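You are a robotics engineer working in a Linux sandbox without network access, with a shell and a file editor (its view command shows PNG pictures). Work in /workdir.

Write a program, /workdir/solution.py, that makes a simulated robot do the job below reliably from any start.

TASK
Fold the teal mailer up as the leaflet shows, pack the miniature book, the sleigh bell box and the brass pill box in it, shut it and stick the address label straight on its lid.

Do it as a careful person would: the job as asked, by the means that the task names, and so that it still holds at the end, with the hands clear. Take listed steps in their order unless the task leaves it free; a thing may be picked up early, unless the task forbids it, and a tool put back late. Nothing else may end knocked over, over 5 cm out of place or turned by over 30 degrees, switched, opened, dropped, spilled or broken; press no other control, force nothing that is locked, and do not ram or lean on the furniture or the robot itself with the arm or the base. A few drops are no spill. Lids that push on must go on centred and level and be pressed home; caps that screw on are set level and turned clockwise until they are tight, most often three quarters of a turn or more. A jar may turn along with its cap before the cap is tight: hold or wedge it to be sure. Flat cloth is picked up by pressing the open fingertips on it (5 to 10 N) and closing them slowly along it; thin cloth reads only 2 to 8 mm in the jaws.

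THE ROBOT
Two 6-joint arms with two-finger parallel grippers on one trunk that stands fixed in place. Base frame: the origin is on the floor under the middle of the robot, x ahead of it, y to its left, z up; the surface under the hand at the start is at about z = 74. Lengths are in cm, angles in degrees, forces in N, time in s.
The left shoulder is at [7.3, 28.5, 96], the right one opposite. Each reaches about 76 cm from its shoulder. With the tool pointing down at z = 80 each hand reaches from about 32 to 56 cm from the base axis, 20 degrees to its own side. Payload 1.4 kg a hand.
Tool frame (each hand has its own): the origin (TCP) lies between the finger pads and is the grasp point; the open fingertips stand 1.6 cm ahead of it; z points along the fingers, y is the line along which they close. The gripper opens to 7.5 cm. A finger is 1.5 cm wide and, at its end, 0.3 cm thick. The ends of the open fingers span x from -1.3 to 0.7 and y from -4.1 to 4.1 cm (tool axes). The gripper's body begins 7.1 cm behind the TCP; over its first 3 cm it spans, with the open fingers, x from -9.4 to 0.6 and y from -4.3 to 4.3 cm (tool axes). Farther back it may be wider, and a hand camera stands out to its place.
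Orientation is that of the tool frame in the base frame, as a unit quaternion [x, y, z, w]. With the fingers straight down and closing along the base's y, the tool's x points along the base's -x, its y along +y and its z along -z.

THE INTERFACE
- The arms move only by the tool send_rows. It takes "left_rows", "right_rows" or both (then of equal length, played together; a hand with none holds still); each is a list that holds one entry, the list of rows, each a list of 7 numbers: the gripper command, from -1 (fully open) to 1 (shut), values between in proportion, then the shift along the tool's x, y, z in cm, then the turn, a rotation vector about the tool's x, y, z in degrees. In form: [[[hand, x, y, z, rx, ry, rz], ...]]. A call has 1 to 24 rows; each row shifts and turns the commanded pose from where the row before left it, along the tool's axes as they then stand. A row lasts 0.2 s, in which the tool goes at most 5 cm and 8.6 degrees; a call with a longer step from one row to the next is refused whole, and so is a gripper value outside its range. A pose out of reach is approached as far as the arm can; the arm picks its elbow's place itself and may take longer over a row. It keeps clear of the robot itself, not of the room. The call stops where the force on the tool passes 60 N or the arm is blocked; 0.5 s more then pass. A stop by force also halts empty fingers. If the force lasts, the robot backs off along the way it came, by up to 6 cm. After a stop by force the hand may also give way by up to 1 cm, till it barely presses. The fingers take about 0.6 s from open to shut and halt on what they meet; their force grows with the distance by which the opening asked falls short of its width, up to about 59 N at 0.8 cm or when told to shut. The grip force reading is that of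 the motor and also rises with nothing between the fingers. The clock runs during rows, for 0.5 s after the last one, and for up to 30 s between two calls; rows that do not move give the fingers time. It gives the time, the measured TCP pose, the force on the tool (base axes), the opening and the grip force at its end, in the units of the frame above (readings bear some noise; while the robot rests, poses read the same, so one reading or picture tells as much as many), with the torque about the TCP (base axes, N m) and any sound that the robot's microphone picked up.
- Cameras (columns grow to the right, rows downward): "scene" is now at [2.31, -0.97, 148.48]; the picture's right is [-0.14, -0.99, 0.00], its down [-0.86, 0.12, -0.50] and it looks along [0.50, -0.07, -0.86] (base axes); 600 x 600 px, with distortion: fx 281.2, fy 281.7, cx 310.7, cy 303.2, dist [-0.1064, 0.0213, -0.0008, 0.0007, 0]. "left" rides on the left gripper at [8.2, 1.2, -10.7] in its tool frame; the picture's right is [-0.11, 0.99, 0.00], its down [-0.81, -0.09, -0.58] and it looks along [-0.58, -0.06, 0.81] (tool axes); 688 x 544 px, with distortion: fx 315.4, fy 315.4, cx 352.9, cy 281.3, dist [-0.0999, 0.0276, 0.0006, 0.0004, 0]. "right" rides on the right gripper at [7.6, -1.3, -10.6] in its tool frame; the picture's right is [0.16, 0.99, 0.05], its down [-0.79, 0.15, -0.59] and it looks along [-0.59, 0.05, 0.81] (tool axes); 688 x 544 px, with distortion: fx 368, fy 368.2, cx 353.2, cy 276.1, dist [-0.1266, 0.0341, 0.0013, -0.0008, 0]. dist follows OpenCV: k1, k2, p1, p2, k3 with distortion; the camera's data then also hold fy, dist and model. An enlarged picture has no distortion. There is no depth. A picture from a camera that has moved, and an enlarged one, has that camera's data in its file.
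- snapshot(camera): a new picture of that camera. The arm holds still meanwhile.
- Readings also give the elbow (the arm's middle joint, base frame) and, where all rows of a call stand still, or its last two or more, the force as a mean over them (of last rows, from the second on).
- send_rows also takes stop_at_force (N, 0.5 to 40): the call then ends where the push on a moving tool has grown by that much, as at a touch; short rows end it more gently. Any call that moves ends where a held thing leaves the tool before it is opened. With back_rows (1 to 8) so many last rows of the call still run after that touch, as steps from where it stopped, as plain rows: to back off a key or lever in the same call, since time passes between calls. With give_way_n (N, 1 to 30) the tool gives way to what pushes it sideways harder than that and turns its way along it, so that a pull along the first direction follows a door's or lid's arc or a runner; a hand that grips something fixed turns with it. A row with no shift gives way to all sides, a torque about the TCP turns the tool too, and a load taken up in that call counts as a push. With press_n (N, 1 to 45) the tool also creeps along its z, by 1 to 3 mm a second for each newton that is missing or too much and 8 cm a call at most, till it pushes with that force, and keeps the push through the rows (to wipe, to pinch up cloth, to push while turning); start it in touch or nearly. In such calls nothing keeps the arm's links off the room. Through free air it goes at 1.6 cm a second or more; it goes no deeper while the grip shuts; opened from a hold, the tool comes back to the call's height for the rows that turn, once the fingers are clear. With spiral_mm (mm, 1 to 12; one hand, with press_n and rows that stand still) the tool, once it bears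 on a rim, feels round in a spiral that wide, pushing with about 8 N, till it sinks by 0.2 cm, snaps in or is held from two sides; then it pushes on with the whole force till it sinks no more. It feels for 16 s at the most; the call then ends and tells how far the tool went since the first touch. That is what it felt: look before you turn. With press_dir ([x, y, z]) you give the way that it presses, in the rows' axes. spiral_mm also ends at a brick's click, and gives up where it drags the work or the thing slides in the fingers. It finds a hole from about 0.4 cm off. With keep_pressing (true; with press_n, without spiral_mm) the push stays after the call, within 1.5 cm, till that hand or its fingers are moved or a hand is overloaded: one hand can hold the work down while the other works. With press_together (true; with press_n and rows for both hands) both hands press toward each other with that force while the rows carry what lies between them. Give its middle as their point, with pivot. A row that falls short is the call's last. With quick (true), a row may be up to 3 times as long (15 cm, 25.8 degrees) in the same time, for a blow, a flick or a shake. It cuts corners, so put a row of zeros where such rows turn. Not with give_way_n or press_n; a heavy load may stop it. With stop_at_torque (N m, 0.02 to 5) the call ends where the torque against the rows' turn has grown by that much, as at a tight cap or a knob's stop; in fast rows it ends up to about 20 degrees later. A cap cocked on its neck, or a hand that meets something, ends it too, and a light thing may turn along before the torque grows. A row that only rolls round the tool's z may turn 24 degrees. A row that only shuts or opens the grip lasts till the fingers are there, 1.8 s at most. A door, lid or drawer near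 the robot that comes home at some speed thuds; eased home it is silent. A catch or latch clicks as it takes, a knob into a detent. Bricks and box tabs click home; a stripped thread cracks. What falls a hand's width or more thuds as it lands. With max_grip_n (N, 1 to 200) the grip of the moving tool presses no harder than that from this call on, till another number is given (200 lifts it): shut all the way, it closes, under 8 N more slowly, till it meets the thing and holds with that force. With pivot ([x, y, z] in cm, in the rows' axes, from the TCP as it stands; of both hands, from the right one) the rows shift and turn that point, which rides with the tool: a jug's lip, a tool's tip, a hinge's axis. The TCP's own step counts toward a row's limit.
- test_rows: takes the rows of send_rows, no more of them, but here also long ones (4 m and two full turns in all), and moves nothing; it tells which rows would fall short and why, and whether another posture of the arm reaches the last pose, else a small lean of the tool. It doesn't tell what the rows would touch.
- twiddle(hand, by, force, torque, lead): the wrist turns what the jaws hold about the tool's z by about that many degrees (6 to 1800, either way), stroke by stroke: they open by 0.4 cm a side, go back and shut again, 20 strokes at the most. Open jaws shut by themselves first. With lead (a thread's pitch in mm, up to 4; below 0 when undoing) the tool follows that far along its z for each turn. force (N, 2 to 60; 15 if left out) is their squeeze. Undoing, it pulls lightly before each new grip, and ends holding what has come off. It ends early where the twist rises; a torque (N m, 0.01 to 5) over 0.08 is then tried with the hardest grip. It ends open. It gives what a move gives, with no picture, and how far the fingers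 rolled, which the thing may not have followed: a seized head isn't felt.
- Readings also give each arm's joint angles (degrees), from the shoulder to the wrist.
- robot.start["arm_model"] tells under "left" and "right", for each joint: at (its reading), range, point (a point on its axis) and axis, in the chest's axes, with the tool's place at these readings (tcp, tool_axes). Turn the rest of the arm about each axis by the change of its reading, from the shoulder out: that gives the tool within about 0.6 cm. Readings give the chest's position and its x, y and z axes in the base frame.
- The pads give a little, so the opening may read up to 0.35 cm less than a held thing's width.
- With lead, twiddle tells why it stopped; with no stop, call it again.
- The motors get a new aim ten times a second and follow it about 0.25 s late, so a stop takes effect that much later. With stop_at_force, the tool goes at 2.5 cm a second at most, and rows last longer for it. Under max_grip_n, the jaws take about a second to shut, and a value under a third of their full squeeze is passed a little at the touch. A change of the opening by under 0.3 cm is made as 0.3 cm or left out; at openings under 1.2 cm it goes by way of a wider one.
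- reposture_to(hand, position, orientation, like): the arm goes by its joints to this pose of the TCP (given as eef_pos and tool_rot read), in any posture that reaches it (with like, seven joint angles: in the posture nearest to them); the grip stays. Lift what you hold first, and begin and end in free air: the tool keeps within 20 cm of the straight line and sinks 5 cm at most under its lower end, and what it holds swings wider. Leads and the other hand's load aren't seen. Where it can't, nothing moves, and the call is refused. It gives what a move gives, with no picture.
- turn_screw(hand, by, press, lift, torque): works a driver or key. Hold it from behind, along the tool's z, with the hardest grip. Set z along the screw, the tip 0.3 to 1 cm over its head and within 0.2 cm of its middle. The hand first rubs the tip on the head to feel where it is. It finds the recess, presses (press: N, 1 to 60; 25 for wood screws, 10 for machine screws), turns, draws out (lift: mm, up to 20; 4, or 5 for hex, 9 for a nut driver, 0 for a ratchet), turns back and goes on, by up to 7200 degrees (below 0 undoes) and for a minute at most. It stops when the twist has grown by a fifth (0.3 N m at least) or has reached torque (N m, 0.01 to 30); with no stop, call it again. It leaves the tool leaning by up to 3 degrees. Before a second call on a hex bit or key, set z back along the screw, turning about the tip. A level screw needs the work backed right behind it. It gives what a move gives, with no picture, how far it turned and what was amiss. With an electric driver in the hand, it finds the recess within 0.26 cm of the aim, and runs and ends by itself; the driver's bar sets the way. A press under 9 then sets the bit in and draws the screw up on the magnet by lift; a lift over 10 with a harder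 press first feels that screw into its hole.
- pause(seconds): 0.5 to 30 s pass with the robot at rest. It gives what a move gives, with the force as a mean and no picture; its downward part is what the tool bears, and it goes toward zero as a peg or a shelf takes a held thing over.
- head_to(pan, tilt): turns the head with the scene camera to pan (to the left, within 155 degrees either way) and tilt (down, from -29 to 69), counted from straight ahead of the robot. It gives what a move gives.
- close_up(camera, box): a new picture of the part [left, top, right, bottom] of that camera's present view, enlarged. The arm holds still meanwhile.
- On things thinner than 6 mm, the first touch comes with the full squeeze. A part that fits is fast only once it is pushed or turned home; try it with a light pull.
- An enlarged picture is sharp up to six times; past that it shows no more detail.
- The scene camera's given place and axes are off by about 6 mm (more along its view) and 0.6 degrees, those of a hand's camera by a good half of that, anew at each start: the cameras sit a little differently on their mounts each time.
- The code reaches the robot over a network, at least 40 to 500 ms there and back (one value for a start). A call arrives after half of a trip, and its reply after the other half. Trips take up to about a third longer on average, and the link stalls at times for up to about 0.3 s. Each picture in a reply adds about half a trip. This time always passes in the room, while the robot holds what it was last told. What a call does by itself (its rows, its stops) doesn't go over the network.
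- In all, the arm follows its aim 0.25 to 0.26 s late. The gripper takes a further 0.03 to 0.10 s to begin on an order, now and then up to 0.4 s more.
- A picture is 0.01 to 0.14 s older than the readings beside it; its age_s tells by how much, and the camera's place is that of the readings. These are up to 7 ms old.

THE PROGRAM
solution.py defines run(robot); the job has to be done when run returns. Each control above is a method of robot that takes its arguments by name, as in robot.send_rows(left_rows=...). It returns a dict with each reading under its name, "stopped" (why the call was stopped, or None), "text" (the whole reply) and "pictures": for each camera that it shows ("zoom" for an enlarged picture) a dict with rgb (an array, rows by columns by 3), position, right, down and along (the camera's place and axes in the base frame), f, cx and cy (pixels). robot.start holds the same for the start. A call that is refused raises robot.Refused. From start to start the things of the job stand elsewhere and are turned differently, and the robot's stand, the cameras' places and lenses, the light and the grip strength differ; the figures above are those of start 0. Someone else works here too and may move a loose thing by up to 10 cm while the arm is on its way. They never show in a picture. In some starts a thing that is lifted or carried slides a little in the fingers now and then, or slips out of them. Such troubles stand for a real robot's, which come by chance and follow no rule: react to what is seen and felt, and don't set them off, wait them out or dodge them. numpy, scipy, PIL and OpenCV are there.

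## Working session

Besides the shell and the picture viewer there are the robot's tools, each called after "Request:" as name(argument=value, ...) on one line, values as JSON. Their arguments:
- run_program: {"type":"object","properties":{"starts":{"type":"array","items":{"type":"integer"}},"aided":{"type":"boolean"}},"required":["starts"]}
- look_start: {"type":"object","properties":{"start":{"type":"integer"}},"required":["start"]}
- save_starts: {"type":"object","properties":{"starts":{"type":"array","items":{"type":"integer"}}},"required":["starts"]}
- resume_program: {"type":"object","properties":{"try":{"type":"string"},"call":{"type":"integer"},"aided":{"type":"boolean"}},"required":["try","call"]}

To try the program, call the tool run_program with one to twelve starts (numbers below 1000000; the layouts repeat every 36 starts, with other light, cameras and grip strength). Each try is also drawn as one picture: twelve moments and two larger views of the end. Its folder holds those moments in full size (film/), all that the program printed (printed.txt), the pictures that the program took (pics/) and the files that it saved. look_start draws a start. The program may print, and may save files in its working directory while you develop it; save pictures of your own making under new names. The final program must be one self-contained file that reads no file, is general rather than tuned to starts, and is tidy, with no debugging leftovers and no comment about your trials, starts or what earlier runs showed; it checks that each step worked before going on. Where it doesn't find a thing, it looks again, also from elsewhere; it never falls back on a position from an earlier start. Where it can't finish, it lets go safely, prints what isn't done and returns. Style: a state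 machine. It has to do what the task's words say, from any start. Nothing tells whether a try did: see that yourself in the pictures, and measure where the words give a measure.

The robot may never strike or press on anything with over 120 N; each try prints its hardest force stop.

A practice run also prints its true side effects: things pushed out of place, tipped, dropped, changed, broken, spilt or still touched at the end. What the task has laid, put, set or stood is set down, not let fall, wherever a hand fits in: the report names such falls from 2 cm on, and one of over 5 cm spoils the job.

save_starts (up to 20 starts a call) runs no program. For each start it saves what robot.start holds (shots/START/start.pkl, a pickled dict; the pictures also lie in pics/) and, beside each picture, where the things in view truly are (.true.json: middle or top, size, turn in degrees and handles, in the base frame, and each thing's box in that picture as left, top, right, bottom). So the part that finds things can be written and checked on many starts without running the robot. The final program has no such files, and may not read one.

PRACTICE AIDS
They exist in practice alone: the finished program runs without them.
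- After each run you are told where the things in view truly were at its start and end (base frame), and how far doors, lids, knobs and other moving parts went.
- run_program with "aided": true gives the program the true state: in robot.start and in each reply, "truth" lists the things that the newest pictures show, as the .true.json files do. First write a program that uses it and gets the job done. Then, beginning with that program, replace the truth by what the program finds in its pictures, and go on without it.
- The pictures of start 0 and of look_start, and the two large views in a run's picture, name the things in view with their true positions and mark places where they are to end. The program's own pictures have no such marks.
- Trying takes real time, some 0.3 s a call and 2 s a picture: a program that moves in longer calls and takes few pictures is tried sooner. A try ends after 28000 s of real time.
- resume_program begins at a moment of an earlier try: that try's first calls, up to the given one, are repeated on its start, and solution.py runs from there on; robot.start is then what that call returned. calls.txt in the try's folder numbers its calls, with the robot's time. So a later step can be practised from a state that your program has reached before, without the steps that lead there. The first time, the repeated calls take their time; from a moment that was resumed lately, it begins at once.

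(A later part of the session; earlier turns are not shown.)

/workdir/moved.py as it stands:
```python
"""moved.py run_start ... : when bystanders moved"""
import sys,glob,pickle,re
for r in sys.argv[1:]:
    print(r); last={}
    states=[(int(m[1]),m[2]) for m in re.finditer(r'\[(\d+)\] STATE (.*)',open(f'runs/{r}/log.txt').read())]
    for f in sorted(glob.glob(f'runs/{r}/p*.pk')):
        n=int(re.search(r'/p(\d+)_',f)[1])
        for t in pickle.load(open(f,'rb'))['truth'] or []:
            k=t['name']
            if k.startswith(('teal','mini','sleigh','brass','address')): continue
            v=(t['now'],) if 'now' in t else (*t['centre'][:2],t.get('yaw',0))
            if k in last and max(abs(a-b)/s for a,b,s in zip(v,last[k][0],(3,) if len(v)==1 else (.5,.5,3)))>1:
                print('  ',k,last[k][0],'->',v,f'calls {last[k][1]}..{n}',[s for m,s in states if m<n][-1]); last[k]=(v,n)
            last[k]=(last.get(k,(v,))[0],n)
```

```bash
cd /workdir && cat src/g_fold.py
```

```text
# ---- Folding ---------------------------------------------------------------------------------------------------------

class Folding(Handling):
    """The steps that turn the blank into an open box."""

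    def pry_wing(self, thrust):
        """Bends the lid's right wing up by the friction of a fingertip on its edge, easing the thrust as it rises."""
        arm, crease, R = self.rig.right, Crease(("wing", 1), {}, 19.6), turn(Y, 8) @ hand((0, -28), 78)
        spot, angle = fingertip(R, X, 5.5), max(self.mailer.angles["wing", 1], 0)

        def edge(out, up, inward=0.0, down=0.0):
            return self.station(crease.at(0, WING + out, up - CARD), R, 5.5, -inward * X - down * Z, spot)

        def lifted(a, inward, up):
            push = up * crease.out(a + 90) - inward * crease.out(a)
            return self.station(hinge + WING * crease.out(a), R, 5.5, push, spot)

        def fingertip_now():
            return apply(inv(self.mailer.T) @ arm.pose(), spot)

        self.swing({arm: edge(1.0, 4.0)})
        self.work(arm, [edge(0.9, 0.45), edge(0.8, 0, 0, 1)], 3)
        self.work(arm, [edge(-0.2, 0, 2.5, down) for down in (1, 1, 1, 2)], 1.5)
        self.work(arm, [edge(-0.2, 0, thrust - 1, down) for down in (3.5, 3.5, 2, 1)], 3)
        self.feel('pushed', arm)
        hinge, up = fingertip_now() - WING * crease.out(angle), 0.5
        for _ in range(18):
            self.work(arm, [lifted(angle + 4, np.interp(angle, (14, 26), (thrust, 5.5)), up)] * 2, 3)
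            chord = fingertip_now() - hinge
            self.feel(f'up {up:.1f} {angle:.0f}', arm)
            if abs(np.linalg.norm(chord) - WING) > 0.8:
                break
            before, angle = angle, math.degrees(math.atan2(chord[2], chord[0]))
            up += 0.6 * (angle - before < 6)
            if angle > 44:
                break
        self.peek(f'pry {angle:.0f}', arm)
        self.work(arm, [edge(-0.8, 3.0, 1.5), edge(0.7, 3.6), edge(1.0, 6.0)], 4)

    def lift_wing(self):
        """Leaves the lid's right wing raised far enough for the fingers to take hold of it."""
        wing = ("wing", 1)
        self.look({"front": (0, 100), "back": (0, 100), wing: (-10, 110)})
        if self.mailer.angles["back"] < 10 and self.mailer.angles[wing] < 15:
            self.pin(self.rig.left, (-5, 17), hand((-25, -28), 75))
            for thrust in (9.5, 11.0, 12.0, 12.0):
                self.pry_wing(thrust if self.mailer.angles[wing] < 4 else 5.5)
                self.look({wing: (0, 110)}, arms=[self.rig.right])
                if self.mailer.angles[wing] >= 15:
                    break
            self.withdraw(-1)
        return self.mailer.angles["back"] >= 10 or self.mailer.angles[wing] >= 15

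    def swerved(self, point, R):
        """An orientation of the right hand at a point, turned clockwise as far as its joints need."""
        return max((turn(Z, -swerve) @ R for swerve in range(0, 25, 3)),
                   key=lambda R: min(self.rig.right.joints_for(self.station(point, R).pose)[1], 8))

    def on_wing(self, back, depth=2.3, opening=0.0, push=0.0, tip=0.0):
        """The right hand's station on the lid's wing, with the blank tipped up about its front crease."""
        wing, skew = (np.interp(back + tip, (0, 30, 60, 90, 115, 140), row)
                      for row in ((29, 27, 20, 10, -6, -26 - 6 * self.attempt), (-15, -12, -2, 10, 17, 22)))
        places = folded({"back": back, "lid": 3 * push, ("wing", 1): wing + tip / 10})
        point = apply(places["wing", 1], (14.05 - depth, 18.6, CARD / 2))
        R = self.swerved(point, places["wing", 1][:3, :3] @ pointing(turn(Z, skew) @ X, Y))
        tipped = about(-HALF_WIDE * Y, X, tip)
        return self.station(apply(tipped, point), tipped[:3, :3] @ R, opening, push * (tipped @ places["lid"])[:3, 2])

    def pinch_wing(self, back):
        """Slides the right hand onto the raised wing and grips it, with the back wall at an angle."""
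        arm, wing = self.rig.right, ("wing", 1)
        slope = max(np.interp(back, (0, 60), (30, 12)), self.mailer.angles[wing] - 12)
        edge = Crease(wing, self.mailer.angles, 18.1).at(self.mailer.angles[wing], WING, -0.55 - 0.8 * (back > 10))
        wrist = turn(Z, np.interp(back, (20, 90), (-15, 10))) @ X
        R = self.swerved(edge, turn(X, back) @ turn(Y, -slope) @ pointing(wrist, Y))

        def near(depth, opening):
            return self.station(edge + depth * R[:, 2], R, opening, spot=fingertip(R, turn(X, back) @ -Z, opening))

        self.swing({arm: near(-3, 3.0)})
        self.work(arm, [near(-1, 3.0), near(2.2, 3.0)], 3)
        if self.shut(arm, [near(2.2, 1.2), self.on_wing(back)], 18, 2) < 0.1:
            raise Trouble("the fingers miss the lid's wing")

    def release_wing(self, back):
        """The fingers spread as they draw back, or else the wing would ride along on the lower one."""
        stations = [self.on_wing(back, opening=2.5)] * 4 + [self.on_wing(back, depth, 4.4) for depth in (0.3, -3)]
        self.rig.move({self.rig.right: stations}, 6, max_grip_n=200)

    def crease_front(self):
        """Pins the front wall and tips the rest of the blank up by the wing, which leaves the wall a little raised."""
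        arm = self.rig.right
        if self.mailer.angles["front"] < 14:
            self.pin(self.rig.left, (-3, -7.8), hand((-22, -10), 30), force=22)
            self.pinch_wing(0)
            top = 42 + 4 * self.attempt
            self.work(arm, [self.on_wing(7 * share, push=1.3 * share, tip=tip)
                            for share, tip in ((0.5, 6), (1, 14), (1, 24), (1, 33), (1, top))], 5)
            self.peek('tipped', arm)
            self.rig.wait(3)
            self.work(arm, [self.on_wing(3, tip=30), self.on_wing(0, tip=20)], 5)
            self.withdraw(-1)
            self.peek('unpinned', arm)
            self.rig.move({arm: [self.on_wing(0, tip=tip) for tip in (10, 0)]}, 5)
            self.peek('laid', arm)
            self.release_wing(0)
            self.peek('released', arm)
            self.withdraw(1)
            self.look({"front": (0, 60), ("wing", 1): (15, 40)}, 3)
        return self.mailer.angles["front"] >= 12

    def raise_front(self):
        """Pushes the front wall well past upright, so that it stands once it has sprung back."""
        arm, start = self.rig.right, self.mailer.angles["front"]
        crease, R = Crease("front", {}, 2.5), hand((20, -16), 180)

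        def on(a, gap=0.0, push=0.0):
            shaft, overlap = max(a, 74), np.interp(a, (70, 130), (2.1, 1.1))
            point = crease.at(a, 6.24) - overlap * crease.out(shaft) - 0.35 * crease.out(shaft + 90) - gap * Y
            return self.station(np.r_[point[:2], max(point[2], 0.7)], R, 0.0, push * crease.out(max(a + 90, 140)))

        if start <= 68:
            self.pin(self.rig.left, (1, 4.5), hand((-40, -3), 75), force=24)
            self.swing({arm: raised(on(start, 1.5), 4)})
            self.sight(arm, reaches=(1.5,))
            self.work(arm, [raised(on(start, 1.8), 2), on(start, 1.5), on(start)], 4)
            self.peek('under', arm)
            self.work(arm, [on(a, push=5.5 + 0.5 * self.attempt) for a in np.linspace(start + 3, 141, 11)], 3)
            self.peek('over', arm)
            self.rig.wait(15)
            self.work(arm, [on(a) for a in range(140, 59, -20)] + [backed(on(60), 5)], 6)
            self.withdraw(1, -1)
            self.look({"front": (0, 110)})
        return self.mailer.angles["front"] > 68

    def clear_back(self):
        """Slides the blank back if it has strayed from where the back wall can be raised."""
        return self.lies_at(self.work_place(39.5, (-3, 5), ROOM_FOR_BACK), 2.5) or self.place_blank()

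    def back_stands(self):
        """Whether the back wall is up, and the lid's wing flat enough to let the side flap by."""
        return self.mailer.angles["back"] > 64 and self.mailer.angles["wing", 1] < 13 + 2 * self.attempt

    def raise_back(self):
        """Swings the back wall well past upright by the lid's wing; the pinning hand makes way halfway."""
        arm, back = self.rig.right, max(self.mailer.angles["back"], 0)
        if self.back_stands():
            return True
        self.pin(self.rig.left, (-4, -1), hand((-25, -22), 85))
        self.pinch_wing(back)
        self.work(arm, [self.on_wing(max(angle, back), push=2.6) for angle in (8, 20, 30, 45, 60, 78)], 5)
        self.peek(78, arm)
        self.work(arm, [self.on_wing(60, push=1), self.on_wing(max(42, back))], 5)
        self.mailer.angles.update({"back": max(42, back), ("wing", 1): 19})
        self.withdraw(-1)
        self.pin(self.rig.left, (-21.8, -0.6), hand((-17, 0), 0), OPEN, 30)
        self.work(arm, [self.on_wing(max(angle, back), push=2.3) for angle in (55, 70, 85, 100, 115, 128, 139)], 5)
        self.peek(139, arm)
        self.rig.wait(12)
        self.work(arm, [self.on_wing(angle) for angle in (130, 115, 100, 85)], 6)
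        self.release_wing(85)
        self.mailer.angles["back"] = 78
        self.withdraw(1, -1)
        self.look({"front": (50, 110), "back": (0, 110), ("wing", 1): (-20, 40)}, 3)
        return self.back_stands()

    def push_ear(self, ear, over):
        """Swings an ear to an angle, holds it there and lets it spring back."""
        (kind, s), arm, start = ear, self.arms[ear[1]], self.mailer.angles[ear]
        front = kind == "front ear"
        crease = Crease(ear, self.mailer.angles, -7.0 if front else 7.0)
        upward = Crease(ear, self.mailer.angles, -8.0 if front else 8.0).centre - crease.centre
        fixtures = Boxes(self.fixtures.values())
        wing = Boxes([box for name, *box in zip(NAMES, self.mailer.places(), OUTLINES) if name == ("wing", s)])
        # The hand's leans and heading: the usual first ones, the last ones, and first ones that dodge obstacles.
        if front:
            usual, last, dodges = (40, -12, 98), (55, -8, 120), block((40,), (-12, -7, -2, 3), (98,))
        else:
            usual, last, dodges = (35, 5, 93), (50, -33, 53), block((22, 35), range(-35, 6, 10), (0, 45, 93, 120))

        def leaning(first, angle, gap=0.0, force=0.0, beyond=0.0):
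            R = sided(s, *(np.interp(angle, (0, 160), pair) for pair in zip(first, last)))
            radius = np.interp(angle, (0, 90, 150), (3.5, 3.8, 4.3)) + beyond
            clear = max(1.1 + 0.05 * abs(first[1] - usual[1]) - 0.28 * beyond, 0.6 * beyond) + 0.3 * self.attempt
            point = crease.at(angle, radius, -0.6 - gap * clear) + beyond * upward
            return self.station(point, R, 0.0, force * crease.out(angle + 90))

        def merit(first):
            stations = leaning(first, start, 1, beyond=3), leaning(first, start, 1), backed(leaning(first, 70), 7)
            rooms = [min(arm.room(T, fixtures), 4 * arm.room(T, wing) + 2.5) for T, _, _ in stations]
            return min(2.5, *rooms) - np.abs(first - usual) @ (0.015, 0.015, 0.003)

        dodge = max(dodges, key=merit)
        on = partial(leaning, dodge)
        self.swing({arm: on(start, 1, beyond=3)})
        self.work(arm, [on(start, 1), on(start)], 6)
        self.work(arm, [on(angle, force=1.6) for angle in np.linspace(start + 12, over, 8)], 4)
        self.peek(f'ear {dodge} {merit(dodge):.1f}', arm)
        self.rig.wait(5)
        self.work(arm, [on(angle) for angle in np.linspace(over - 15, 70, 4)] + [backed(on(70), 7)], 7)

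    def fold_ears(self, s):
        """Folds in those of one side's two ears that do not stand square yet."""
        ears = {("front ear", s): 156, ("back ear", s): 162}
        self.look(dict.fromkeys(ears, (-10, 130)))
        loose = [ear for ear in ears if self.mailer.angles[ear] < 84]
        if loose:
            self.slide_box((-7, 7), ROOM_FOR_EARS if s < 0 else flipped(ROOM_FOR_EARS))
            self.pin(self.arms[-s], (-2.5 * s, -1), sided(-s, 0, -25), 5.0)
            for ear in loose:
                self.push_ear(ear, ears[ear] + 3 * self.attempt)
                self.mailer.angles[ear] = 92
            self.withdraw(s, -s)
            self.look({"front": (40, 100), "back": (40, 100), **dict.fromkeys(ears, (0, 130))})
        return all(self.mailer.angles[ear] >= 84 - 2 * self.attempt for ear in ears)

    def behind_flap(self, s, angle, radius=10.3, force=0.0):
        """The shut fingertips' station on a circle about a side flap's lowest crease."""
        crease, R = Crease(("outer", s), {}, -0.3), sided(s, np.interp(angle, (20, 110), (38, 20)), -22)
        return self.station(crease.at(angle, radius), R, 0.0, force * crease.out(angle + 90))

    def look_at_side(self, s):
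        """Measures a side flap as it lies or has sprung back; a rolled one that does not lean out is seated."""
        creases, rolled = [("outer", s), ("top", s), ("inner", s)], self.curl(s) > 170
        pictures = self.look({} if s in self.seated else {creases[0]: (0, 92)})

        def fit(angles):
            return agreement(self.mailer.places(dict(zip(creases, angles))), pictures, carried_by(creases[0]), 0.35)

        best = max(((outer, bend, bend) for outer in range(0, 61, 3) for bend in range(0, 64, 3)), key=fit)
        log('side', best, fit(best))
        if rolled and self.mailer.angles[creases[0]] > 62 and fit(best) < 10:
            self.seated.add(s)
        self.mailer.angles.update(zip(creases, (90, 90, 90) if s in self.seated else best))

    def curl(self, s):
        """How far a side wall's inner half is rolled over; 180 is all the way."""
        return self.mailer.angles["top", s] + self.mailer.angles["inner", s]

    def raise_flap(self, s):
        """Tips the box up by its front wall, gets the other hand's fingertips under a side flap and bends that up."""
        arm, holder = self.arms[s], self.arms[-s]

        def on(angle, radius=10.3, force=0.0):
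            return self.behind_flap(s, angle, radius / 2 if self.curl(s) > 70 else radius, force)

        self.look_at_side(s)
        if self.mailer.angles["outer", s] < 25:
            self.grip_front(-s)
            self.swing({arm: on(20, 16.5)})
            self.rig.move({holder: [self.on_front(-s, tip=4.5)] * 3, arm: [on(15, 15.5), on(3, 14.2), on(4, 12.0)]}, 4)
            self.peek('under', arm)
            self.rig.move({holder: [self.on_front(-s, tip=4.5), self.on_front(-s, down=6.0)],
                           arm: [on(12, 11.0, 0.5), on(25, force=1.5)]}, 3)
            self.work(arm, [on(angle, force=1.5) for angle in (35, 50, 65, 80, 92)], 4)
            self.peek('bent', arm)
            self.work(arm, [on(70), on(45), on(25, 15)], 8)
            self.release_front(-s)
            self.withdraw(s)
            self.look_at_side(s)
        return self.mailer.angles["outer", s] >= 25

    def press_ears(self, s):
        """Stands the front and back walls upright by pressing the fingers' flanks down on the two ears of one side.

        The ears are brought square under a light load: askew, they would act as a toggle and shove the box aside.
        """
        arm, place, creases = self.arms[s], self.mailer.T, ("front", "back", ("front ear", s), ("back ear", s))

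        def spots(angles, along):
            places = folded(dict(zip(creases, angles)))
            x, y = np.array([12.42, 11.76]) + along * np.array([2.48, -1.36])
            return [apply(places[ear], (s * x, way * y, CARD / 2)) for ear, way in zip(creases[2:], (-1, 1))]

        def on(angles, force=0.0, lift=0.0):
            near, far = spots(angles, along)
            R = turn(np.cross(Y, unit(far - near)), math.degrees(1)) @ sided(s, 45, 0, 0)
            point = (near + far) / 2 + (lift - 0.025 * force) * Z
            return self.station(point, R, np.linalg.norm(far - near) - 0.25, -force * Z, FLANK)

        start, goal = np.array([self.mailer.angles[name] for name in creases]), np.array([88.0, 88.0, 84.0, 84.0])
        along = next((t for t in np.arange(0.3, 1, 0.02) if np.linalg.norm(np.subtract(*spots(start, t))) < 7.6), 1.0)
        self.swing({arm: on(start, lift=7)})
        self.rig.move({arm: [on(start, lift=1.0)]})
        self.rig.move({arm: [on(start + share * (goal - start), 15 * share) for share in np.linspace(0, 1, 9)]}, 2)
        for tolerance in (0, 4, 5, 7):
            self.peek(f'pressed 22 {goal.round()}', arm)
            self.look(dict(zip(creases, [(50, 100)] * 2 + [(65, 120)] * 2)), arms=self.arms.values())
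            angles = np.array([self.mailer.angles[name] for name in creases])
            lack = 88 - np.r_[angles[:2], [angles[2:].mean()] * 2]
            if apart(place, self.mailer.T)[0] > 1.6 or np.abs(lack[:2]).max() > 15:
                break
            if np.abs(lack).max() < tolerance:
                return
            goal = np.clip(goal + 0.7 * lack, 72, 95)
            self.rig.move({arm: [on(goal, force) for force in (15, 15, 15, 22, 22)]}, 2)
        raise Trouble("the front and back walls do not stand upright")

    def roll_side(self, s):
        """Stands a side wall up and rolls its inner half over the ears, while the other hand holds the mailer."""
        arm, place, self.rig.clicks = self.arms[s], self.mailer.T, 0

        def rolling(angle, lean, gap=9.0):
            top, radius = min(angle - 12, 90), np.interp(angle, (62, 85, 102, 135, 150), (4.0, 2.4, 2.0, 3.0, 4.2))
            roll = Crease(("inner", s), {("outer", s): 89, ("top", s): top}, -0.3)
            push = 13 / (radius + 0.3) * roll.out(angle - top + 90) * [angle < 90, 1, 1] - (gap < 1) * 2.0 * s * X
            point, R = roll.at(angle - top, radius, -0.15), sided(s, lean, -25)
            opening = min(OPEN, (HALF_LONG + CARD / 2 + gap - s * point[0]) / math.cos(math.radians(lean)))
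            return self.station(point, R, opening, push, fingertip(R, -s * X, opening))

        def gathering(angle, force=0.0):
            crease, R = Crease(("outer", s), {}, -0.3), sided(s, np.interp(angle, (40, 89), (45, 18)), -25)
            push = force * crease.out(angle + 90)
            return self.station(crease.at(angle, 5.0, -0.2), R, OPEN, push, fingertip(R, s * X, OPEN))

        def pinching(opening, lean, down=0.0):
            R, push = sided(s, -lean, -25), 0.1 * lean * s * X - down * Z
            return self.station((10.1 * s, -0.3, 1.1), R, opening, push, fingertip(R, s * X, max(opening, 1.1)))

        start = self.mailer.angles["outer", s]
        if self.curl(s) > 70:
            self.swing({arm: raised(backed(gathering(start - 20), 4), 4)})
            self.work(arm, [gathering(start - 20), gathering(start - 5)], 6)
            self.work(arm, [gathering(angle, 2.5) for angle in np.linspace(start + 5, 89, 4)], 3)
        else:
            reach = np.interp(self.curl(s), (15, 60), (10.6, 8.5))
            self.swing({arm: self.behind_flap(s, start - 15, 13)})
            self.work(arm, [self.behind_flap(s, angle, reach, force)
                            for angle, force in np.linspace((start - 10, 0), (108, 1.2), 6)], 4)
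            self.work(arm, [rolling(62, 20)], 1.5)
            self.work(arm, [rolling(75, 24), rolling(85, 27), rolling(85, 27, 0)], 3)
        self.peek('rolling', arm)
        self.mailer.angles.update({("top", s): 70, ("inner", s): 20})
        self.look({("outer", s): (60, 92)}, 2.5)
        if apart(place, self.mailer.T)[0] > 1.8:
            raise Trouble("the box slides from under the holding hand")
        self.work(arm, [rolling(85, 27, 0), rolling(102, 24, 0), rolling(118, 15, 0), rolling(135, 6, 0.1)], 2)
        self.peek('135', arm)
        self.work(arm, [rolling(150, 1, 0.2), *[pinching(3.6, 2, 2.5)] * 3], 2)
        self.peek('low', arm)
        rocking = [pinching(0.0, lean, 1) for lean in np.repeat([2, -5, 2], [6, 2, 4])]
        for force in (22, 36, 60):
            self.rig.move({arm: rocking}, 1, max_grip_n=force)
            self.peek('squeezed', arm)
            if arm.opening < 1.15:
                break
        if not 0.6 < arm.opening < 1.15:
            raise Trouble("a side wall does not roll over")
        self.mailer.angles.update({"front": 89, "back": 90, ("outer", s): 90, ("top", s): 90, ("inner", s): 90,
                                   ("front ear", s): 90, ("back ear", s): 90})
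        self.rig.move({arm: [pinching(1.5, 2)] * 4})
        return self.seat_tabs(s)

    def seat_tabs(self, s):
        """The fingers hold a rolled wall's tabs over their slots without clamping it; the palm clicks them home."""
        arm = self.arms[s]

        def palming(lift, opening, force=0.0):
            point = EAR_X * s, -3.3, 6.7 + lift - 0.02 * force
            return self.station(point, sided(s, 0, -46), opening, -force * Z, PALM)

        for opening, load in ((0.88, 0), (0.88, 7), (0.95, 0), (0.8, 12), (0.8, 0), (0.95, 4), (1.02, 0), (0.7, 7)):
            self.rig.move({arm: [palming(0.8, arm.grip), *[palming(0.8, 1.5)] * 3]}, 2, PALM)
            self.rig.move({arm: [palming(0.8 * (load == 0), gap, load) for gap in [1.5] + [opening] * 5]}, 2, PALM)
            self.peek(f'leaned {opening}', arm)
            self.rig.move({arm: [palming(0, opening, 27)] * 4}, 2, PALM)
            self.peek(f'palm {apply(inv(self.mailer.T) @ arm.pose(), PALM).round(1)}', arm)
            if self.rig.clicks >= 2:
                self.seated.add(s)
                break
        leaving = [palming(0, opening, 3), *[palming(0, 2.5, 3)] * 4, palming(2, 4), palming(8, 4)]
        self.rig.move({arm: leaving}, 5, PALM, max_grip_n=200)
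        self.withdraw(s, -s)
        log('clicks', self.rig.clicks)
        self.look_at_side(s)
        return s in self.seated

    def first_side(self):
        if 1 in self.seated:
            return True
        self.look({(ear, s): (70, 120) for ear in ("front ear", "back ear") for s in (-1, 1)})
        self.look({"front": (40, 100), "back": (40, 100)})
        self.press_ears(-1)
        return self.roll_side(1)

    def second_side(self):
        if -1 in self.seated:
            return True
        self.pin(self.rig.right, (5.5, -0.5), sided(1, 10, -23))
        return self.roll_side(-1)

    def on_front(self, s, opening=0.0, height=3.4, tip=0.0, down=0.0):
        """A hand's station astride the front wall, with the box tipped toward that hand's side."""
        angle, tipped = min(self.mailer.angles["front"], 90), about(20 * s * X, s * Y, tip)
        R = tipped[:3, :3] @ turn(X, 90 - angle) @ sided(s, 20, 0, 180)
        return self.station(apply(tipped, Crease("front", {}, -1.8 * s).at(angle, height)), R, opening, -down * Z)

    def grip_front(self, s):
        arm = self.arms[s]
        self.swing({arm: self.on_front(s, 4.5, 11)})
        self.rig.move({arm: [self.on_front(s, 4.5)]}, 6)
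        if not 0.1 < self.shut(arm, [self.on_front(s)], 22) < 0.8:
            raise Trouble("the fingers miss the front wall")

    def release_front(self, s):
        away = [self.on_front(s), *[self.on_front(s, 4.0)] * 5, self.on_front(s, 4.0, 11)]
        self.rig.move({self.arms[s]: away}, max_grip_n=200)
        self.withdraw(s)

    def slide_box(self, span, room):
        """Takes the box by its front wall and slides it, facing the robot, to where it has room."""
        goal = self.work_place(40.5, span, room)
        if not self.lies_at(goal, 1.2):
            self.grip_front(1)
            self.mailer.T = goal
            self.rig.move({self.rig.right: [self.on_front(1)] * 4}, 5)
            self.release_front(1)
            self.look()
        return self.lies_at(goal, 2)
```

```bash
cd /workdir && cat src/f_job.py src/g_0hand.py
```

```text
# ---- Looking and calibrating -----------------------------------------------------------------------------------------

def hand(lean=(0, 0), heading=0.0):
    """Fingers down with the gripper's bulge toward the heading, the top leaning by degrees toward (x, y)."""
    return turn([-lean[1], lean[0], 0], 1.0) @ turn(Z, heading) @ DOWN


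def tip_at(point, R, spot=TIP):
    """The tool pose that puts a spot of the hand at a point."""
    return pose(R, point - R @ spot)


def backed(station, distance):
    """A station drawn back along the fingers."""
    return Station(station.pose @ pose(p=-distance * Z), station.opening)


def raised(station, height):
    return Station(pose(p=height * Z) @ station.pose, station.opening)


TABLE = block((-200, 200), (-200, 200), (-10, 0))
# Where a hand looks at the blank from: shift from its middle, lean and heading, as for the right hand.
VIEWS = (((0, 0, 14), (-10, -5), 20), ((-6, -6, 10), (0, 0), -20), ((-9, -10, 8), (-20, -20), -50),
         ((6, -10, 7), (-5, 10), 0), ((12, 0, 12), (-25, -10), 30), ((3, 7, 6), (-10, -25), 60),
         ((-5, 6, 10), (10, -20), 95), ((-12, 0, 6), (-25, 0), 120), ((-6, -8, 6), (15, -10), 80),
         ((-10, -3, 7), (0, -35), 10))


class Bench:
    """What the robot knows of its work, and the moves and looks that all steps share."""

    def __init__(self, robot):
        self.rig = Rig(robot)
        self.arms = self.rig.arms
        self.scene = self.mailer = self.label = None
        self.table, self.fixtures, self.seated, self.attempt = 74.0, {}, set(), 0

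    def obstacles(self, arm=None, place=None):
        """The table, the mailer at its own or another place, what stands around and, for an arm, the other hand."""
        boxes = [(pose(p=self.table * Z), TABLE), *self.fixtures.values()]
        if self.mailer:
            place = self.mailer.T if place is None else place
            boxes += zip((place @ T for T in folded(self.mailer.angles).values()), OUTLINES)
        if arm:
            other = self.arms[-arm.side]
            boxes += [(other.aim, block((-10, 1.5), (-5.5, 5.5), (-21, -4))),
                      (other.aim, other.camera_at + block((-8, 3), (-3, 3), (-3, 3)))]
        return Boxes(boxes)

    def swing(self, goals, speed=18.0):
        """Brings hands to their stations or plain poses through free air."""
        ways = {}
        for arm, goal in goals.items():
            T, grip, _ = goal if isinstance(goal, Station) else Station(goal)
            grip = arm.grip if grip is None else grip
            end, spare = arm.joints_for(arm.within_reach(T))
            if spare < 0.5:
                raise Trouble(f"the {arm.name} hand cannot reach its station (joints {end.round()})")
            ways[arm] = [Station(arm.at(q), grip, np.zeros(3)) for q in arm.way(end, grip, self.obstacles(arm), speed)]
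        rows = max(map(len, ways.values()))
        self.rig.follow({arm: way + way[-1:] * (rows - len(way)) for arm, way in ways.items()})

    def rest(self, *arms):
        """Takes hands up and aside, out of the head's view."""
        self.swing({arm: pose(hand((-15, 10 * arm.side)), (28, -47 * arm.side, 103)) for arm in arms})
        for arm in arms:
            if arm.adrift:
                log('anchor', arm.name, arm.reading[:3, 3])
                self.rig.anchor(arm)
                log('anchored', arm.reading[:3, 3])

    def overview(self):
        """An enlarged picture of the mailer from the head."""
        pixels = self.scene.project(np.vstack([*map(apply, self.mailer.places(), OUTLINES)]))
        middle, half = (pixels.min(0) + pixels.max(0)) / 2, np.ptp(pixels, axis=0).max() / 2 + 18
        return self.rig.picture(box=np.clip([*middle - half, *middle + half], 0, len(self.scene.rgb)))

    def springy(self):
        """Ranges for the bent creases that no rolled side wall locks."""
        locked = {name for s in self.seated for name in NAMES
                  if name in ("front", "back") or name[0] != "wing" and name[1] == s}
        return {name: (0.3 * angle, 92 if name[0] == "outer" else angle + 30)
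                for name, angle in self.mailer.angles.items() if angle > 15 and name not in locked}

    def look(self, ranges=(), slide=1.5, arms=()):
        """Measures the mailer's place and angles anew; ranges bound the creases that may have moved.

        After a poor match it searches the table, and then allows for creases that have sprung back. It gives the
        pictures that it took last.
        """
        T, angles, results = self.mailer.T, self.mailer.angles, []
        for sprung, lost in product(({}, self.springy()), (False, True)):
            self.mailer.T, self.mailer.angles = T, dict(angles)
            if lost:
                search_mailer(self.mailer, self.rig.picture(), 16, range(-48, 49, 8))
            pictures = [self.overview(), *map(self.rig.picture, arms)]
            expected, matched = track_mailer(self.mailer, pictures, 4 if sprung else slide, sprung | dict(ranges))
            log('tipshift', *[self.mailer.T[:3, :3].T @ (apply(p.T @ inv(p.arm.mount()), TIP) - apply(p.arm.pose(), TIP)) for p in pictures[1:]]) if arms else 0
            log('LOOK', self.mailer.T[:2, 3].round(1), round(rotvec(self.mailer.T)[2], 1), fmt({k: self.mailer.angles[k] for k in [*sprung, *ranges]}, -1), f'{matched.sum()}/{expected.sum():.0f}', *[f'{nm(n)}:{b}/{a:.0f}' for n, a, b in zip(NAMES, expected, matched) if n in ranges and b < .5 * a], '| true', truth_text())
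            merit = matched.sum() - (0.3 if sprung else 0.2) * expected.sum()
            results.append((merit, self.mailer.T, self.mailer.angles))
            if matched.sum() >= 0.6 * expected.sum():
                return pictures
        merit, self.mailer.T, self.mailer.angles = max(results, key=lambda result: result[0])
        if merit < 0:
            self.mailer.T, self.mailer.angles = T, angles
            raise Trouble("the mailer is lost from sight")
        return pictures

    def turn_head(self, pan, tilt):
        self.rig.take(self.rig.robot.head_to(pan=pan, tilt=tilt))
        self.scene = self.rig.picture()

    def find_blank(self):
        """Finds the flat blank, and by its known shape the table's height and the head camera's aim."""
        self.rest(*self.arms.values())
        self.turn_head(*((0, 62), (20, 55), (-20, 55))[self.attempt % 3])
        mailer = Mailer(pose(p=(42, 0, self.table)))
        if search_mailer(mailer, self.scene, 32, range(0, 360, 8)) < 0.45:
            return False
        self.mailer = mailer
        view = self.overview()
        given = view.T
        expected, matched, _ = fit_mailer(mailer, [view], 3.0, {}, [(1.5, 0.7)], (2.5, 1.5, 0.8, 0.4, 0.2))
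        shift = pose(p=given[:3, 3] - view.T[:3, 3])
        mailer.T = shift @ mailer.T
        log('blank', mailer.T[:3, 3], rotvec(mailer.T)[2], matched.sum(), expected.sum(), truth_text())
        if matched.sum() < 0.4 * expected.sum():
            return False
        self.table, self.rig.scene_mount = mailer.T[2, 3], inv(given) @ shift @ view.T
        return True

    def find_label(self, picture):
        """Finds the label on its feeder in a picture from the head."""
        rough, _ = match_label(picture, pose(p=(42, 28, self.table + FEEDER_HIGH)), 36, 0.4, range(-180, 1, 10))
        self.label, match = match_label(picture, rough, 2, 0.2, range(0, 360, 3))
        self.fixtures["feeder"] = self.label, np.vstack([FEEDER, LABEL])
        log('label', self.label[:3, 3], rotvec(self.label)[2], match, true_of('address label'))
        return match > 0.33

    def survey(self):
        """Finds what stands around the blank: the label's feeder, the tray and the open carton."""
        if self.attempt:
            self.turn_head(*((12, 58), (-12, 58), (0, 52))[self.attempt % 3])
            self.look()
        self.scene = picture = self.rig.picture()
        tops = [find_thing(picture, thing, pose(p=(42, -30, self.table + 2)), 34, 0.25) for thing in THINGS]
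        middles = [found[0][:2, 3] for found in tops if found]
        if len(middles) < 2:
            return False
        self.fixtures["tray"] = find_tray(picture, pose(p=(*np.mean(middles, 0), self.table)))
        T, match = find_carton(picture, pose(p=(64, 34, self.table)))
        if match > 0.25:
            self.fixtures["carton"] = T, CARTON
        log({k: (T[:2, 3].round(1), round(rotvec(T)[2])) for k, (T, _) in self.fixtures.items()}, match, true_of('order tray'))
        return self.find_label(picture)

    def sight(self, arm, slack=1.5, reaches=()):
        """Refines an arm's calibration by its camera's view of the mailer, whose angles may be off by some degrees."""
        self.rig.wait()
        picture = self.rig.picture(arm)
        expected, matched, spread = fit_mailer(self.mailer, [picture], 0.0, dict.fromkeys(NAMES[1:], slack),
                                               [(2.0, 5.0)], (*reaches, 0.8, 0.4, 0.2, 0.2))
        log(arm.name, int(expected.sum()), matched.sum(), 'miss', picture.T[:3, 3] - (arm.pose() @ arm.mount())[:3, 3]); before = apply(arm.pose(), TIP)
        if matched.sum() > max(80, 0.4 * expected.sum()):
            arm.sightings.append((arm.kinematics.solve(arm.reading)[0], arm.play(), picture.T, spread[-6:, -6:]))
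            arm.calibrate()
            arm.aim = arm.pose()
        log('sight', arm.name, int(expected.sum()), matched.sum(), apply(picture.T @ inv(arm.mount()), TIP) - before, apply(arm.pose(), TIP) - before) if slack else 0
        return picture

    def calibrate(self, s):
        """Looks at the blank from many poses with one hand and fits that arm's errors."""
        arm, pictures, place = self.arms[s], [], self.mailer.T
        arm.sightings, arm.errors, arm.camera_at = [], 0 * arm.errors, arm.given_mount[:3, 3]
        arm.aim, obstacles = arm.pose(), self.obstacles()
        for shift, lean, heading in VIEWS:
            middle = apply(place, (0, 5, 0)) + np.multiply(shift, (1, s, 1))
            turns = [hand(np.multiply(lean, (1, s)), s * heading * share) for share in (1, 0.6)]
            views = [arm.within_reach(pose(R, middle + extra), TIP, 6, 50)
                     for extra in (0, 4 * X, 5 * Z, 9 * X, 5 * (X + Z + s * Y), 14 * X) for R in turns]
            with suppress(Trouble):
                self.swing({arm: Station(max(views, key=lambda T: min(arm.room(T, obstacles), 3)), OPEN)})
            pictures.append(self.sight(arm, 0.0, (4.0, 3.0, 2.0) * (len(arm.sightings) < 2) + (1.5,)))
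        for _ in range(3):
            arm.camera_at = sight_fingertips(arm, pictures)
            arm.calibrate()
        log(len(arm.sightings), 'camera', arm.camera_at - arm.given_mount[:3, 3], 'zeros', arm.errors[:6].round(1))
        self.rest(arm)
        self.look()
        return len(arm.sightings) >= 6 and apart(place, self.mailer.T)[0] < 0.4


# ---- Handling the mailer ---------------------------------------------------------------------------------------------

def sided(side, outward, back, heading=90.0):
    """A hand's orientation in the mailer's frame, given for the right hand and mirrored for the left."""
    return hand((side * outward, back), 90 + side * (heading - 90))


def pointing(wrist, bulge):
    """The orientation with the wrist in one direction from the fingertips and the bulge toward another."""
    z = -unit(wrist)
    x = -unit(bulge - z * (z @ bulge))
    return np.c_[x, np.cross(z, x), z]


def fingertip(R, toward, opening):
    """The inner corner of the finger that lies farther along a direction."""
    return TIP + np.sign(R[:, 1] @ toward) * opening / 2 * Y


class Crease:
    """Places and directions about one panel's crease, in the mailer's frame."""

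    def __init__(self, name, angles, along):
        parent, point, outward, _ = PANELS[name]
        place = folded(angles)[parent]
        self.centre = apply(place, np.array([*point, CARD / 2]) + along * np.abs(np.cross(outward, Z)))
        self.flat, self.up = place[:3, :3] @ outward, place[:3, 2]

    def out(self, angle):
        return polar(1, angle) @ [self.flat, self.up]

    def at(self, angle, radius, lift=0.0):
        return self.centre + radius * self.out(angle) + lift * self.out(angle + 90)


def flipped(room):
    return [(-x, *rest) for x, *rest in room]


# Free space that the hands need beside the mailer, as balls (x, y, z, radius) in its frame.
ROOM_FOR_BACK = [(-25, y, 4, 1.5) for y in (-5, 4)] + [(-34, 0, 10.4, 2.8), (-32, -3, 18, 5), (23, 7, 4.5, 2.6)]
ROOM_FOR_EARS = [(-24, y, 7, 4) for y in (-14, -6, 6, 11)] + [(-19, 11, 9, 4)]
ROOM_FOR_FLAP = [(26, y, 1, 1.2) for y in (-2, 2)] + [(32, y, 7, 3.7) for y in (-12, -6, 0, 8)] + [(-24, 4, 15, 4.5)]
ROOM_FOR_PACKING = [(19, y, 1, 3) for y in (-6, 0, 6, 12)]
ROOM_FOR_LID = [(-27, y, 12.5, 3) for y in (2, 8, 14)] + [(-16, y, 3, 3) for y in (-6, 0, 6)]
# Nooks in the blank's edge that take a fingertip: x, y, z and the direction in which each opens.
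NOOKS = {s: [(s * x, y, 0, 90 + s * (way - 90)) for x, y, way in
             ((15.7, -6.85, -45), (11.2, 12.65, 22), (15.7, 6.85, 45), (9.5, 23.5, 37))] for s in (-1, 1)}
NOOK_PAIRS = [(NOOKS[-1][1], NOOKS[1][1])] + [(NOOKS[s][0], other) for s in (-1, 1) for other in NOOKS[-s][1:]]


class Handling(Bench):
    """Ways to hold the mailer and to move it about."""

    def station(self, point, R, opening=None, push=(0, 0, 0), spot=TIP):
        """A station that is given in the mailer's frame."""
        return Station(self.mailer.T @ tip_at(point, R, spot), opening, self.mailer.T[:3, :3] @ push)

    def pin(self, arm, point, R, opening=0.0, force=26.0):
        """Presses the mailer onto the table with a hand's fingertips."""
        point = np.array([*point, CARD][:3])
        R = max((turn(X, -lean) @ R for lean in range(0, 16, 3)),
                key=lambda R: min(arm.camera_room(self.station(point, R, push=-force * Z)), 1.2))
        for _ in range(3):
            place = self.mailer.T
            self.swing({arm: self.station(point + 6 * Z - 4 * R[:, 2], R, opening)})
            self.look(slide=1.0)
            if apart(place, self.mailer.T)[0] < 1.5:
                break
        self.sight(arm)
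        self.rig.move({arm: [self.station(point + 1.5 * Z, R)]})
        self.rig.move({arm: [self.station(point - 0.5 * Z, R)]}, 3)
        for load in (8, force):
            self.feel(f'pin before {load}', arm)
            self.rig.move({arm: [self.station(point - 0.65 * Z, R, push=-load * Z)]}, 4)
            if apart(arm.pose() @ pose(p=TIP), arm.aim @ pose(p=TIP))[0] > 2.2:
                raise Trouble("the fingertips slip off the mailer")
        self.feel('pinned', arm)

    def withdraw(self, *sides):
        """Takes hands to rest one after the other, first lifting one that pins the mailer."""
        for arm in map(self.arms.get, sides):
            if arm.push[2] < 0:
                shifts = 0.6 * Z, 2 * Z, 7 * Z - 4 * arm.aim[:3, 2]
                self.rig.move({arm: [pose(p=shift) @ arm.aim for shift in shifts]})
            self.rest(arm)

    def shut(self, arm, stations, force, speed=10.0):
        """Shuts a hand along stations with a limited force; gives the opening once the fingers stand still."""
        self.rig.move({arm: stations + stations[-1:] * 4}, speed, max_grip_n=force)
        for _ in range(4):
            before = arm.opening
            self.rig.move({arm: stations[-1:] * 3})
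            log('shut', before, arm.opening)
            if before - arm.opening < 0.06:
                break
        return arm.opening

    def work(self, arm, stations, speed):
        """Moves one hand while the other, which pins the mailer, leans against half of its push."""
        other = self.arms[-arm.side]
        braces = [Station(other.aim, None, (-x / 2, -y / 2, other.push[2])) for _, _, (x, y, _) in stations]
        self.rig.move({arm: stations, other: braces}, speed)

    def steer(self, arm, stations, speed, lowest=0.0):
        """Works along stations down to a height, adding to each push most of what held the hand back before."""
        extra = np.zeros(3)
        for T, opening, push in stations:
            self.work(arm, [Station(T, opening, push + extra)], speed)
            self.peek(f'steer {(arm.pose() - arm.aim)[:3, 3].round(1)}', arm)
            if arm.pose()[2, 3] < lowest:
                break
            extra = np.clip(extra + 0.7 * (arm.pushing() - arm.push), -5, 5)

    def clearance(self, room):
        """A function that tells for a place by how much the mailer and the room beside it run into things."""
        places = np.array([*folded(self.mailer.angles).values()])
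        rim = [(*apply(places[k], point), 1.8) for point, k in zip(RIM[::5], RIM_PANEL[::5])
               if math.hypot(*point[:2]) > 10]
        balls = np.array(rim + list(room))
        weights = np.repeat([2.0, 1.0], [len(rim), len(room)])
        pillars = [(Boxes([(frame, np.vstack([corners + 99 * Z, corners - 99 * Z]))]),
                    apply(frame, corners)[:, 2].max() - self.table) for frame, corners in self.fixtures.values()]

        def crowding(T):
            middles, (heights, radii) = apply(T, balls[:, :3]), balls.T[2:]
            overlap = weights * np.max([np.minimum(radii - pillar.gaps(middles), 4 * (top + radii - heights))
                                        for pillar, top in pillars], axis=0)
            return sum(part.max(initial=0) ** 2 for part in (overlap[balls[:, 0] > 0], overlap[balls[:, 0] <= 0]))

        return crowding

    def best_place(self, ideal, room, yaws=(0,), nearer=0.0):
        """The place near an ideal one that leaves the most room."""
        crowding = self.clearance(room)

        def shifted(x, y, yaw):
            return twist([x, y, 0, 0, 0, yaw], ideal[:3, 3]) @ ideal

        return shifted(*min(product((-nearer, 0, 1, 2, 3), range(-20, 23), yaws),
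                            key=lambda move: crowding(shifted(*move)) + np.square(np.divide(move, (3, 18, 6))).sum()))

    def plan_drag(self, goal, pairs):
        """Chooses a pair of holds, and for each hand the most upright orientation that has room."""
        places = [self.mailer.T, goal]
        obstacles, halfway = [self.obstacles(place=place) for place in places], between(*places, 0.5)

        def hooks(arm, hold, line):
            swivel = math.degrees(math.atan2(*(apply(halfway, hold[:3]) - arm.kinematics.base)[1::-1]))
            for heading, lean in product(range(-90, 91, 30), (-12, 0, 8, 16, 24, 32)):
                R = turn(Z, swivel) @ hand((-lean, 0), heading)
                merit = min(1.5, np.linalg.norm(line) / 2 - np.abs(unit(line) @ R) @ (10.7, 4, 0))
                if merit > 0:
                    merit = min(merit, *(arm.room(tip_at(apply(place, hold[:3] + lift * Z), R), around)
                                         for place, around in zip(places, obstacles) for lift in (0, 5)))
                    yield merit - 0.03 * abs(lean) - 0.2 * abs(unit(line) @ R[:, 0]), (hold, R)

        plans = []
        for rank, pair in enumerate(pairs):
            holds = sorted(np.array(pair), key=lambda hold: -apply(halfway, hold[:3])[1])
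            line = halfway[:3, :3] @ (holds[0] - holds[1])[:3]
            if unit(line)[1] > 0.55:
                merits, chosen = zip(*(max(hooks(arm, hold, line), key=lambda found: found[0])
                                       for arm, hold in zip(self.arms.values(), holds)))
                plans.append((min(merits) + unit(line)[1] - 0.3 * (rank > 0), dict(zip(self.arms.values(), chosen))))
        if not plans:
            raise Trouble("the mailer offers no hold for both hands")
        log('plan', *[(round(float(m), 1), *[(*h[:2].tolist(), round(math.degrees(math.acos(-R[2, 2] * .999999)))) for h, R in p.values()]) for m, p in sorted(plans, key=lambda p: -p[0])[:1]])
        return max(plans, key=lambda plan: plan[0])[1]

    def drag(self, goal, pairs, squeeze=0.0):
        """Slides the mailer to a place between both hands' fingertips, which skim the table without rubbing on it."""
        start, hooks = self.mailer.T, self.plan_drag(goal, pairs)
        lifts = dict.fromkeys(hooks, 0.0)

        def on(arm, share, out=0.0, lift=0.0, down=0.0):
            (hold, R), T = hooks[arm], between(start, goal, share)
            outward, lowest = T[:3, :3] @ turn(Z, hold[3]) @ X, TIP - np.clip(3 * R[2], -1, 1) * (0.4, 0.2, 0)
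            return Station(tip_at(apply(T, hold[:3]) + out * outward + (lift + lifts[arm]) * Z, R, lowest),
                           0.0, -down * Z - squeeze * (out == 0) * outward)

        def both(steps, speed):
            self.rig.move({arm: [on(arm, *step) for step in steps] for arm in hooks}, speed)

        self.swing({arm: on(arm, 0, 1.5, 6) for arm in hooks})
        both([(0, 1.5, 1.2)], 10)
        both([(0, 1.5, 0), (0, 1.5, -0.4, 1.0)], 2)
        levels = {arm: arm.pose()[2, 3] + 0.05 for arm in hooks}
        lifts.update({arm: levels[arm] - on(arm, 0).pose[2, 3] for arm in hooks})
        log('touch', np.array([*lifts.values()]))
        travel = 0.1 + max(apart(on(arm, 0).pose, on(arm, 1).pose)[0] for arm in hooks)
        shares = np.linspace(0, 1 + 0.3 / travel, math.ceil(travel / 1.5) + 1)
        for step in [(0, 1.5), *zip(shares), (shares[-1],)]:
            both([step], 3)
            log('skim', *[np.r_[(arm.pose() - arm.aim)[:2, 3], arm.pose()[2, 3] - levels[arm], lifts[arm]] for arm in hooks])
            for arm in hooks:
                height = arm.pose()[2, 3] - levels[arm]
                if np.linalg.norm((arm.aim - arm.pose())[:2, 3]) > 0.7:
                    lifts[arm] += 0.1
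                    levels[arm] += max(height, 0)
                elif height > 0.13:
                    lifts[arm] -= height - 0.07
        both([(1, 0.6), (1, 1.0, 1.0)], 3)
        both([(1, 1.5, 7)], 12)
        self.mailer.T = goal
        self.rest(*hooks)
        self.look(slide=3)
        log('dragged', goal[:2, 3], rotvec(goal)[2], truth_text())

    def work_place(self, nearest, span, room):
        """A place nearby, within a span from right to left if it can be, where the mailer faces the robot."""
        self.look()
        x, y = np.clip(apply(self.mailer.T, 5 * Y)[:2] - (5, 0), (nearest, span[0]), (43, span[1]))
        goal = self.best_place(pose(turn(Z, -90), (x, y, self.table)), room, range(-9, 10, 3), x - nearest)
        log('goal', goal[:2, 3], rotvec(goal)[2])
        return goal

    def lies_at(self, goal, slack=1.0):
        return np.divide(apart(self.mailer.T, goal), (1.3, 3.5)).max() < slack

    def place_blank(self):
        """Turns the blank to face the robot, stroke by stroke, and slides it to where it has room."""
        if self.mailer.angles["front"] > 60:
            return self.slide_box((-3, 5), ROOM_FOR_BACK)
        goal, slack = self.work_place(39.5, (-3, 5), ROOM_FOR_BACK), 1.0
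        for _ in range(8):
            if self.lies_at(goal, slack):
                return True
            step, askew = goal, apart(self.mailer.T, goal)[1]
            if askew > 40:
                middle, share = pose(p=5 * Y), 1 / math.ceil(askew / 40)
                step = self.best_place(between(self.mailer.T @ middle, goal @ middle, share) @ inv(middle), [])
            elif self.lies_at(goal, 4):
                slack += 0.5
            self.drag(step, NOOK_PAIRS)
        return False
```

```bash
cd /workdir && cat src/k_main.py; python3 moved.py 123_start133 123_start161 123_start137; ./ly 123_start171 0 | grep -n "STATE" | head -40
```

```text
# ---- The state machine -----------------------------------------------------------------------------------------------

# A state's action, which tells whether its check passed, and the state to go back to if not (None: itself).
State = namedtuple("State", "action fallback", defaults=(None,))
ATTEMPTS = 6


class Job(Labelling):
    """The state machine: each state that passes its check leads to the next one."""

    def __init__(self, robot):
        super().__init__(robot)
        self.troubles = Trouble, robot.Refused, ValueError, cv2.error

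    def states(self):
        return {
            "find the blank": State(self.find_blank),
            "survey the table": State(self.survey),
            "calibrate the left arm": State(partial(self.calibrate, -1)),
            "calibrate the right arm": State(partial(self.calibrate, 1)),
            "lay the blank ready": State(self.place_blank),
            "lift the lid's wing": State(self.lift_wing, "lay the blank ready"),
            "crease the front wall": State(self.crease_front, "lay the blank ready"),
            "raise the front wall": State(self.raise_front, "lay the blank ready"),
            "make room for the back wall": State(self.clear_back),
            "raise the back wall": State(self.raise_back, "lay the blank ready"),
            "fold the right ears in": State(partial(self.fold_ears, 1)),
            "fold the left ears in": State(partial(self.fold_ears, -1)),
            "make room for the right side": State(partial(self.slide_box, (-3, 10), ROOM_FOR_FLAP)),
            "bend the right side up": State(partial(self.raise_flap, 1), "fold the right ears in"),
            "roll the right side over": State(self.first_side, "fold the left ears in"),
            "set the left ears again": State(partial(self.fold_ears, -1)),
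            "make room for the left side": State(partial(self.slide_box, (-10, 3), flipped(ROOM_FOR_FLAP))),
            "bend the left side up": State(partial(self.raise_flap, -1), "set the left ears again"),
            "roll the left side over": State(self.second_side, "make room for the left side"),
            "make room for packing": State(partial(self.slide_box, (-7, 4), ROOM_FOR_PACKING + ROOM_FOR_LID)),
            "pack the pill box": State(partial(self.pack, PILL_BOX, 0)),
            "pack the sleigh bell box": State(partial(self.pack, BELL_BOX, -1)),
            "pack the book": State(partial(self.pack, BOOK, 1)),
            "make room for the lid": State(partial(self.slide_box, (-8, 5), ROOM_FOR_LID)),
            "fold the right wing": State(partial(self.fold_wing, 1)),
            "fold the left wing": State(partial(self.fold_wing, -1)),
            "fold the tuck flap": State(self.fold_tuck),
            "lower the lid": State(self.lower_lid),
            "shut the lid": State(self.close_lid),
            "turn the box to the label": State(self.face_label),
            "peel the label": State(self.peel_label),
            "lay the label on the lid": State(self.lay_label, "peel the label"),
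            "press the label down straight": State(self.press_label),
        }

    def let_go(self):
        """Sets down what a hand carries, frees both hands and takes them to rest."""
        for arm in sorted(self.arms.values(), key=lambda arm: -arm.push[2]):
            T, opening = arm.pose(), min(arm.opening + 1.5, OPEN) if 0.02 < arm.opening - arm.grip else None
            if arm.grip == 0 and arm.opening > 3:
                T = pose(p=(self.table + 0.8 - apply(T, TIP)[2]) * Z) @ T
                with suppress(*self.troubles):
                    self.rig.move({arm: [T]}, 3, stop_at_force=12)
                T = arm.pose()
            with suppress(*self.troubles):
                if T[2, 3] < self.table + 24:
                    clear = pose(p=2 * Z - 6 * T[:3, 2]) @ T
                    self.rig.move({arm: [T, *[Station(T, opening)] * 3, clear]}, 4, max_grip_n=200)
            for _ in range(2):
                with suppress(*self.troubles):
                    self.rest(arm)
                    break
                with suppress(*self.troubles):
                    self.rig.move({arm: [pose(p=2 * Z - 8 * arm.side * Y) @ arm.pose()]}, 5, stop_at_force=15)

    def run(self, name=None, stop=None):
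        states = self.states()
        names, failures = list(states), dict.fromkeys(states, 0)
        name = name or names[0]
        while name and name != stop:
            self.attempt = min(failures[name], 3)
            log('STATE', name, self.attempt or '')
            try:
                passed = states[name].action()
                if not passed:
                    print(f"The check failed after trying to {name}")
            except self.troubles as trouble:
                log('TROUBLE', [f'{f.name}:{f.lineno}' for f in traceback.extract_tb(trouble.__traceback__)][1:], trouble)
                print(f"Trouble trying to {name}: {trouble}")
                self.let_go()
                passed = False
            failures[name] += not passed
            if failures[name] >= ATTEMPTS:
                self.let_go()
                print("Not done: " + ", ".join(names[names.index(name):]))
                return
            name = [*names, None][names.index(name) + 1] if passed else states[name].fallback or name
            self.checkpoint(name)
123_start133
   mailing carton right flap (5.0,) -> (-2.3,) calls 260..284 fold the left ears in 
   mailing carton back flap (4.0,) -> (-7.9,) calls 260..284 fold the left ears in 
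   mailing carton (53.9, 36.5, -171.0) -> (54.7, 36.8, -170.0) calls 260..284 fold the left ears in 
123_start161
   mailing carton front flap (6.0,) -> (58.7,) calls 247..271 fold the left ears in 
   order tray (43.7, -35.4, -105.0) -> (44.5, -35.3, -105.0) calls 465..468 pack the sleigh bell box 
123_start137
   mailing carton back flap (4.0,) -> (27.6,) calls 235..259 fold the left ears in 
   order tray (52.9, -39.4, 27.0) -> (53.5, -39.6, 27.0) calls 695..698 pack the book 
1:[0] STATE find the blank 
3:[7] STATE survey the table 
6:[9] STATE calibrate the left arm 
8:[42] STATE calibrate the right arm 
10:[75] STATE lay the blank ready 
12:[91] STATE lift the lid's wing 
24:[134] STATE crease the front wall 
35:[160] STATE raise the front wall 
44:[183] STATE make room for the back wall 
45:[185] STATE raise the back wall 
58:[221] STATE fold the right ears in 
67:[248] STATE fold the left ears in 
76:[275] STATE make room for the right side 
77:[277] STATE bend the right side up 
86:[295] STATE roll the right side over 
102:[327] STATE fold the left ears in 
106:[332] STATE make room for the right side 
109:[343] STATE bend the right side up 
112:[345] STATE roll the right side over 1
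129:[381] STATE fold the left ears in 
141:[414] STATE make room for the right side 
144:[425] STATE bend the right side up 
147:[427] STATE roll the right side over 2
162:[457] STATE fold the left ears in 
166:[462] STATE make room for the right side 
167:[464] STATE bend the right side up 
170:[466] STATE roll the right side over 3
185:[496] STATE fold the left ears in 
189:[501] STATE make room for the right side 
190:[503] STATE bend the right side up 
193:[505] STATE roll the right side over 3
208:[535] STATE fold the left ears in 
212:[540] STATE make room for the right side 
213:[542] STATE bend the right side up 
216:[544] STATE roll the right side over 3
```

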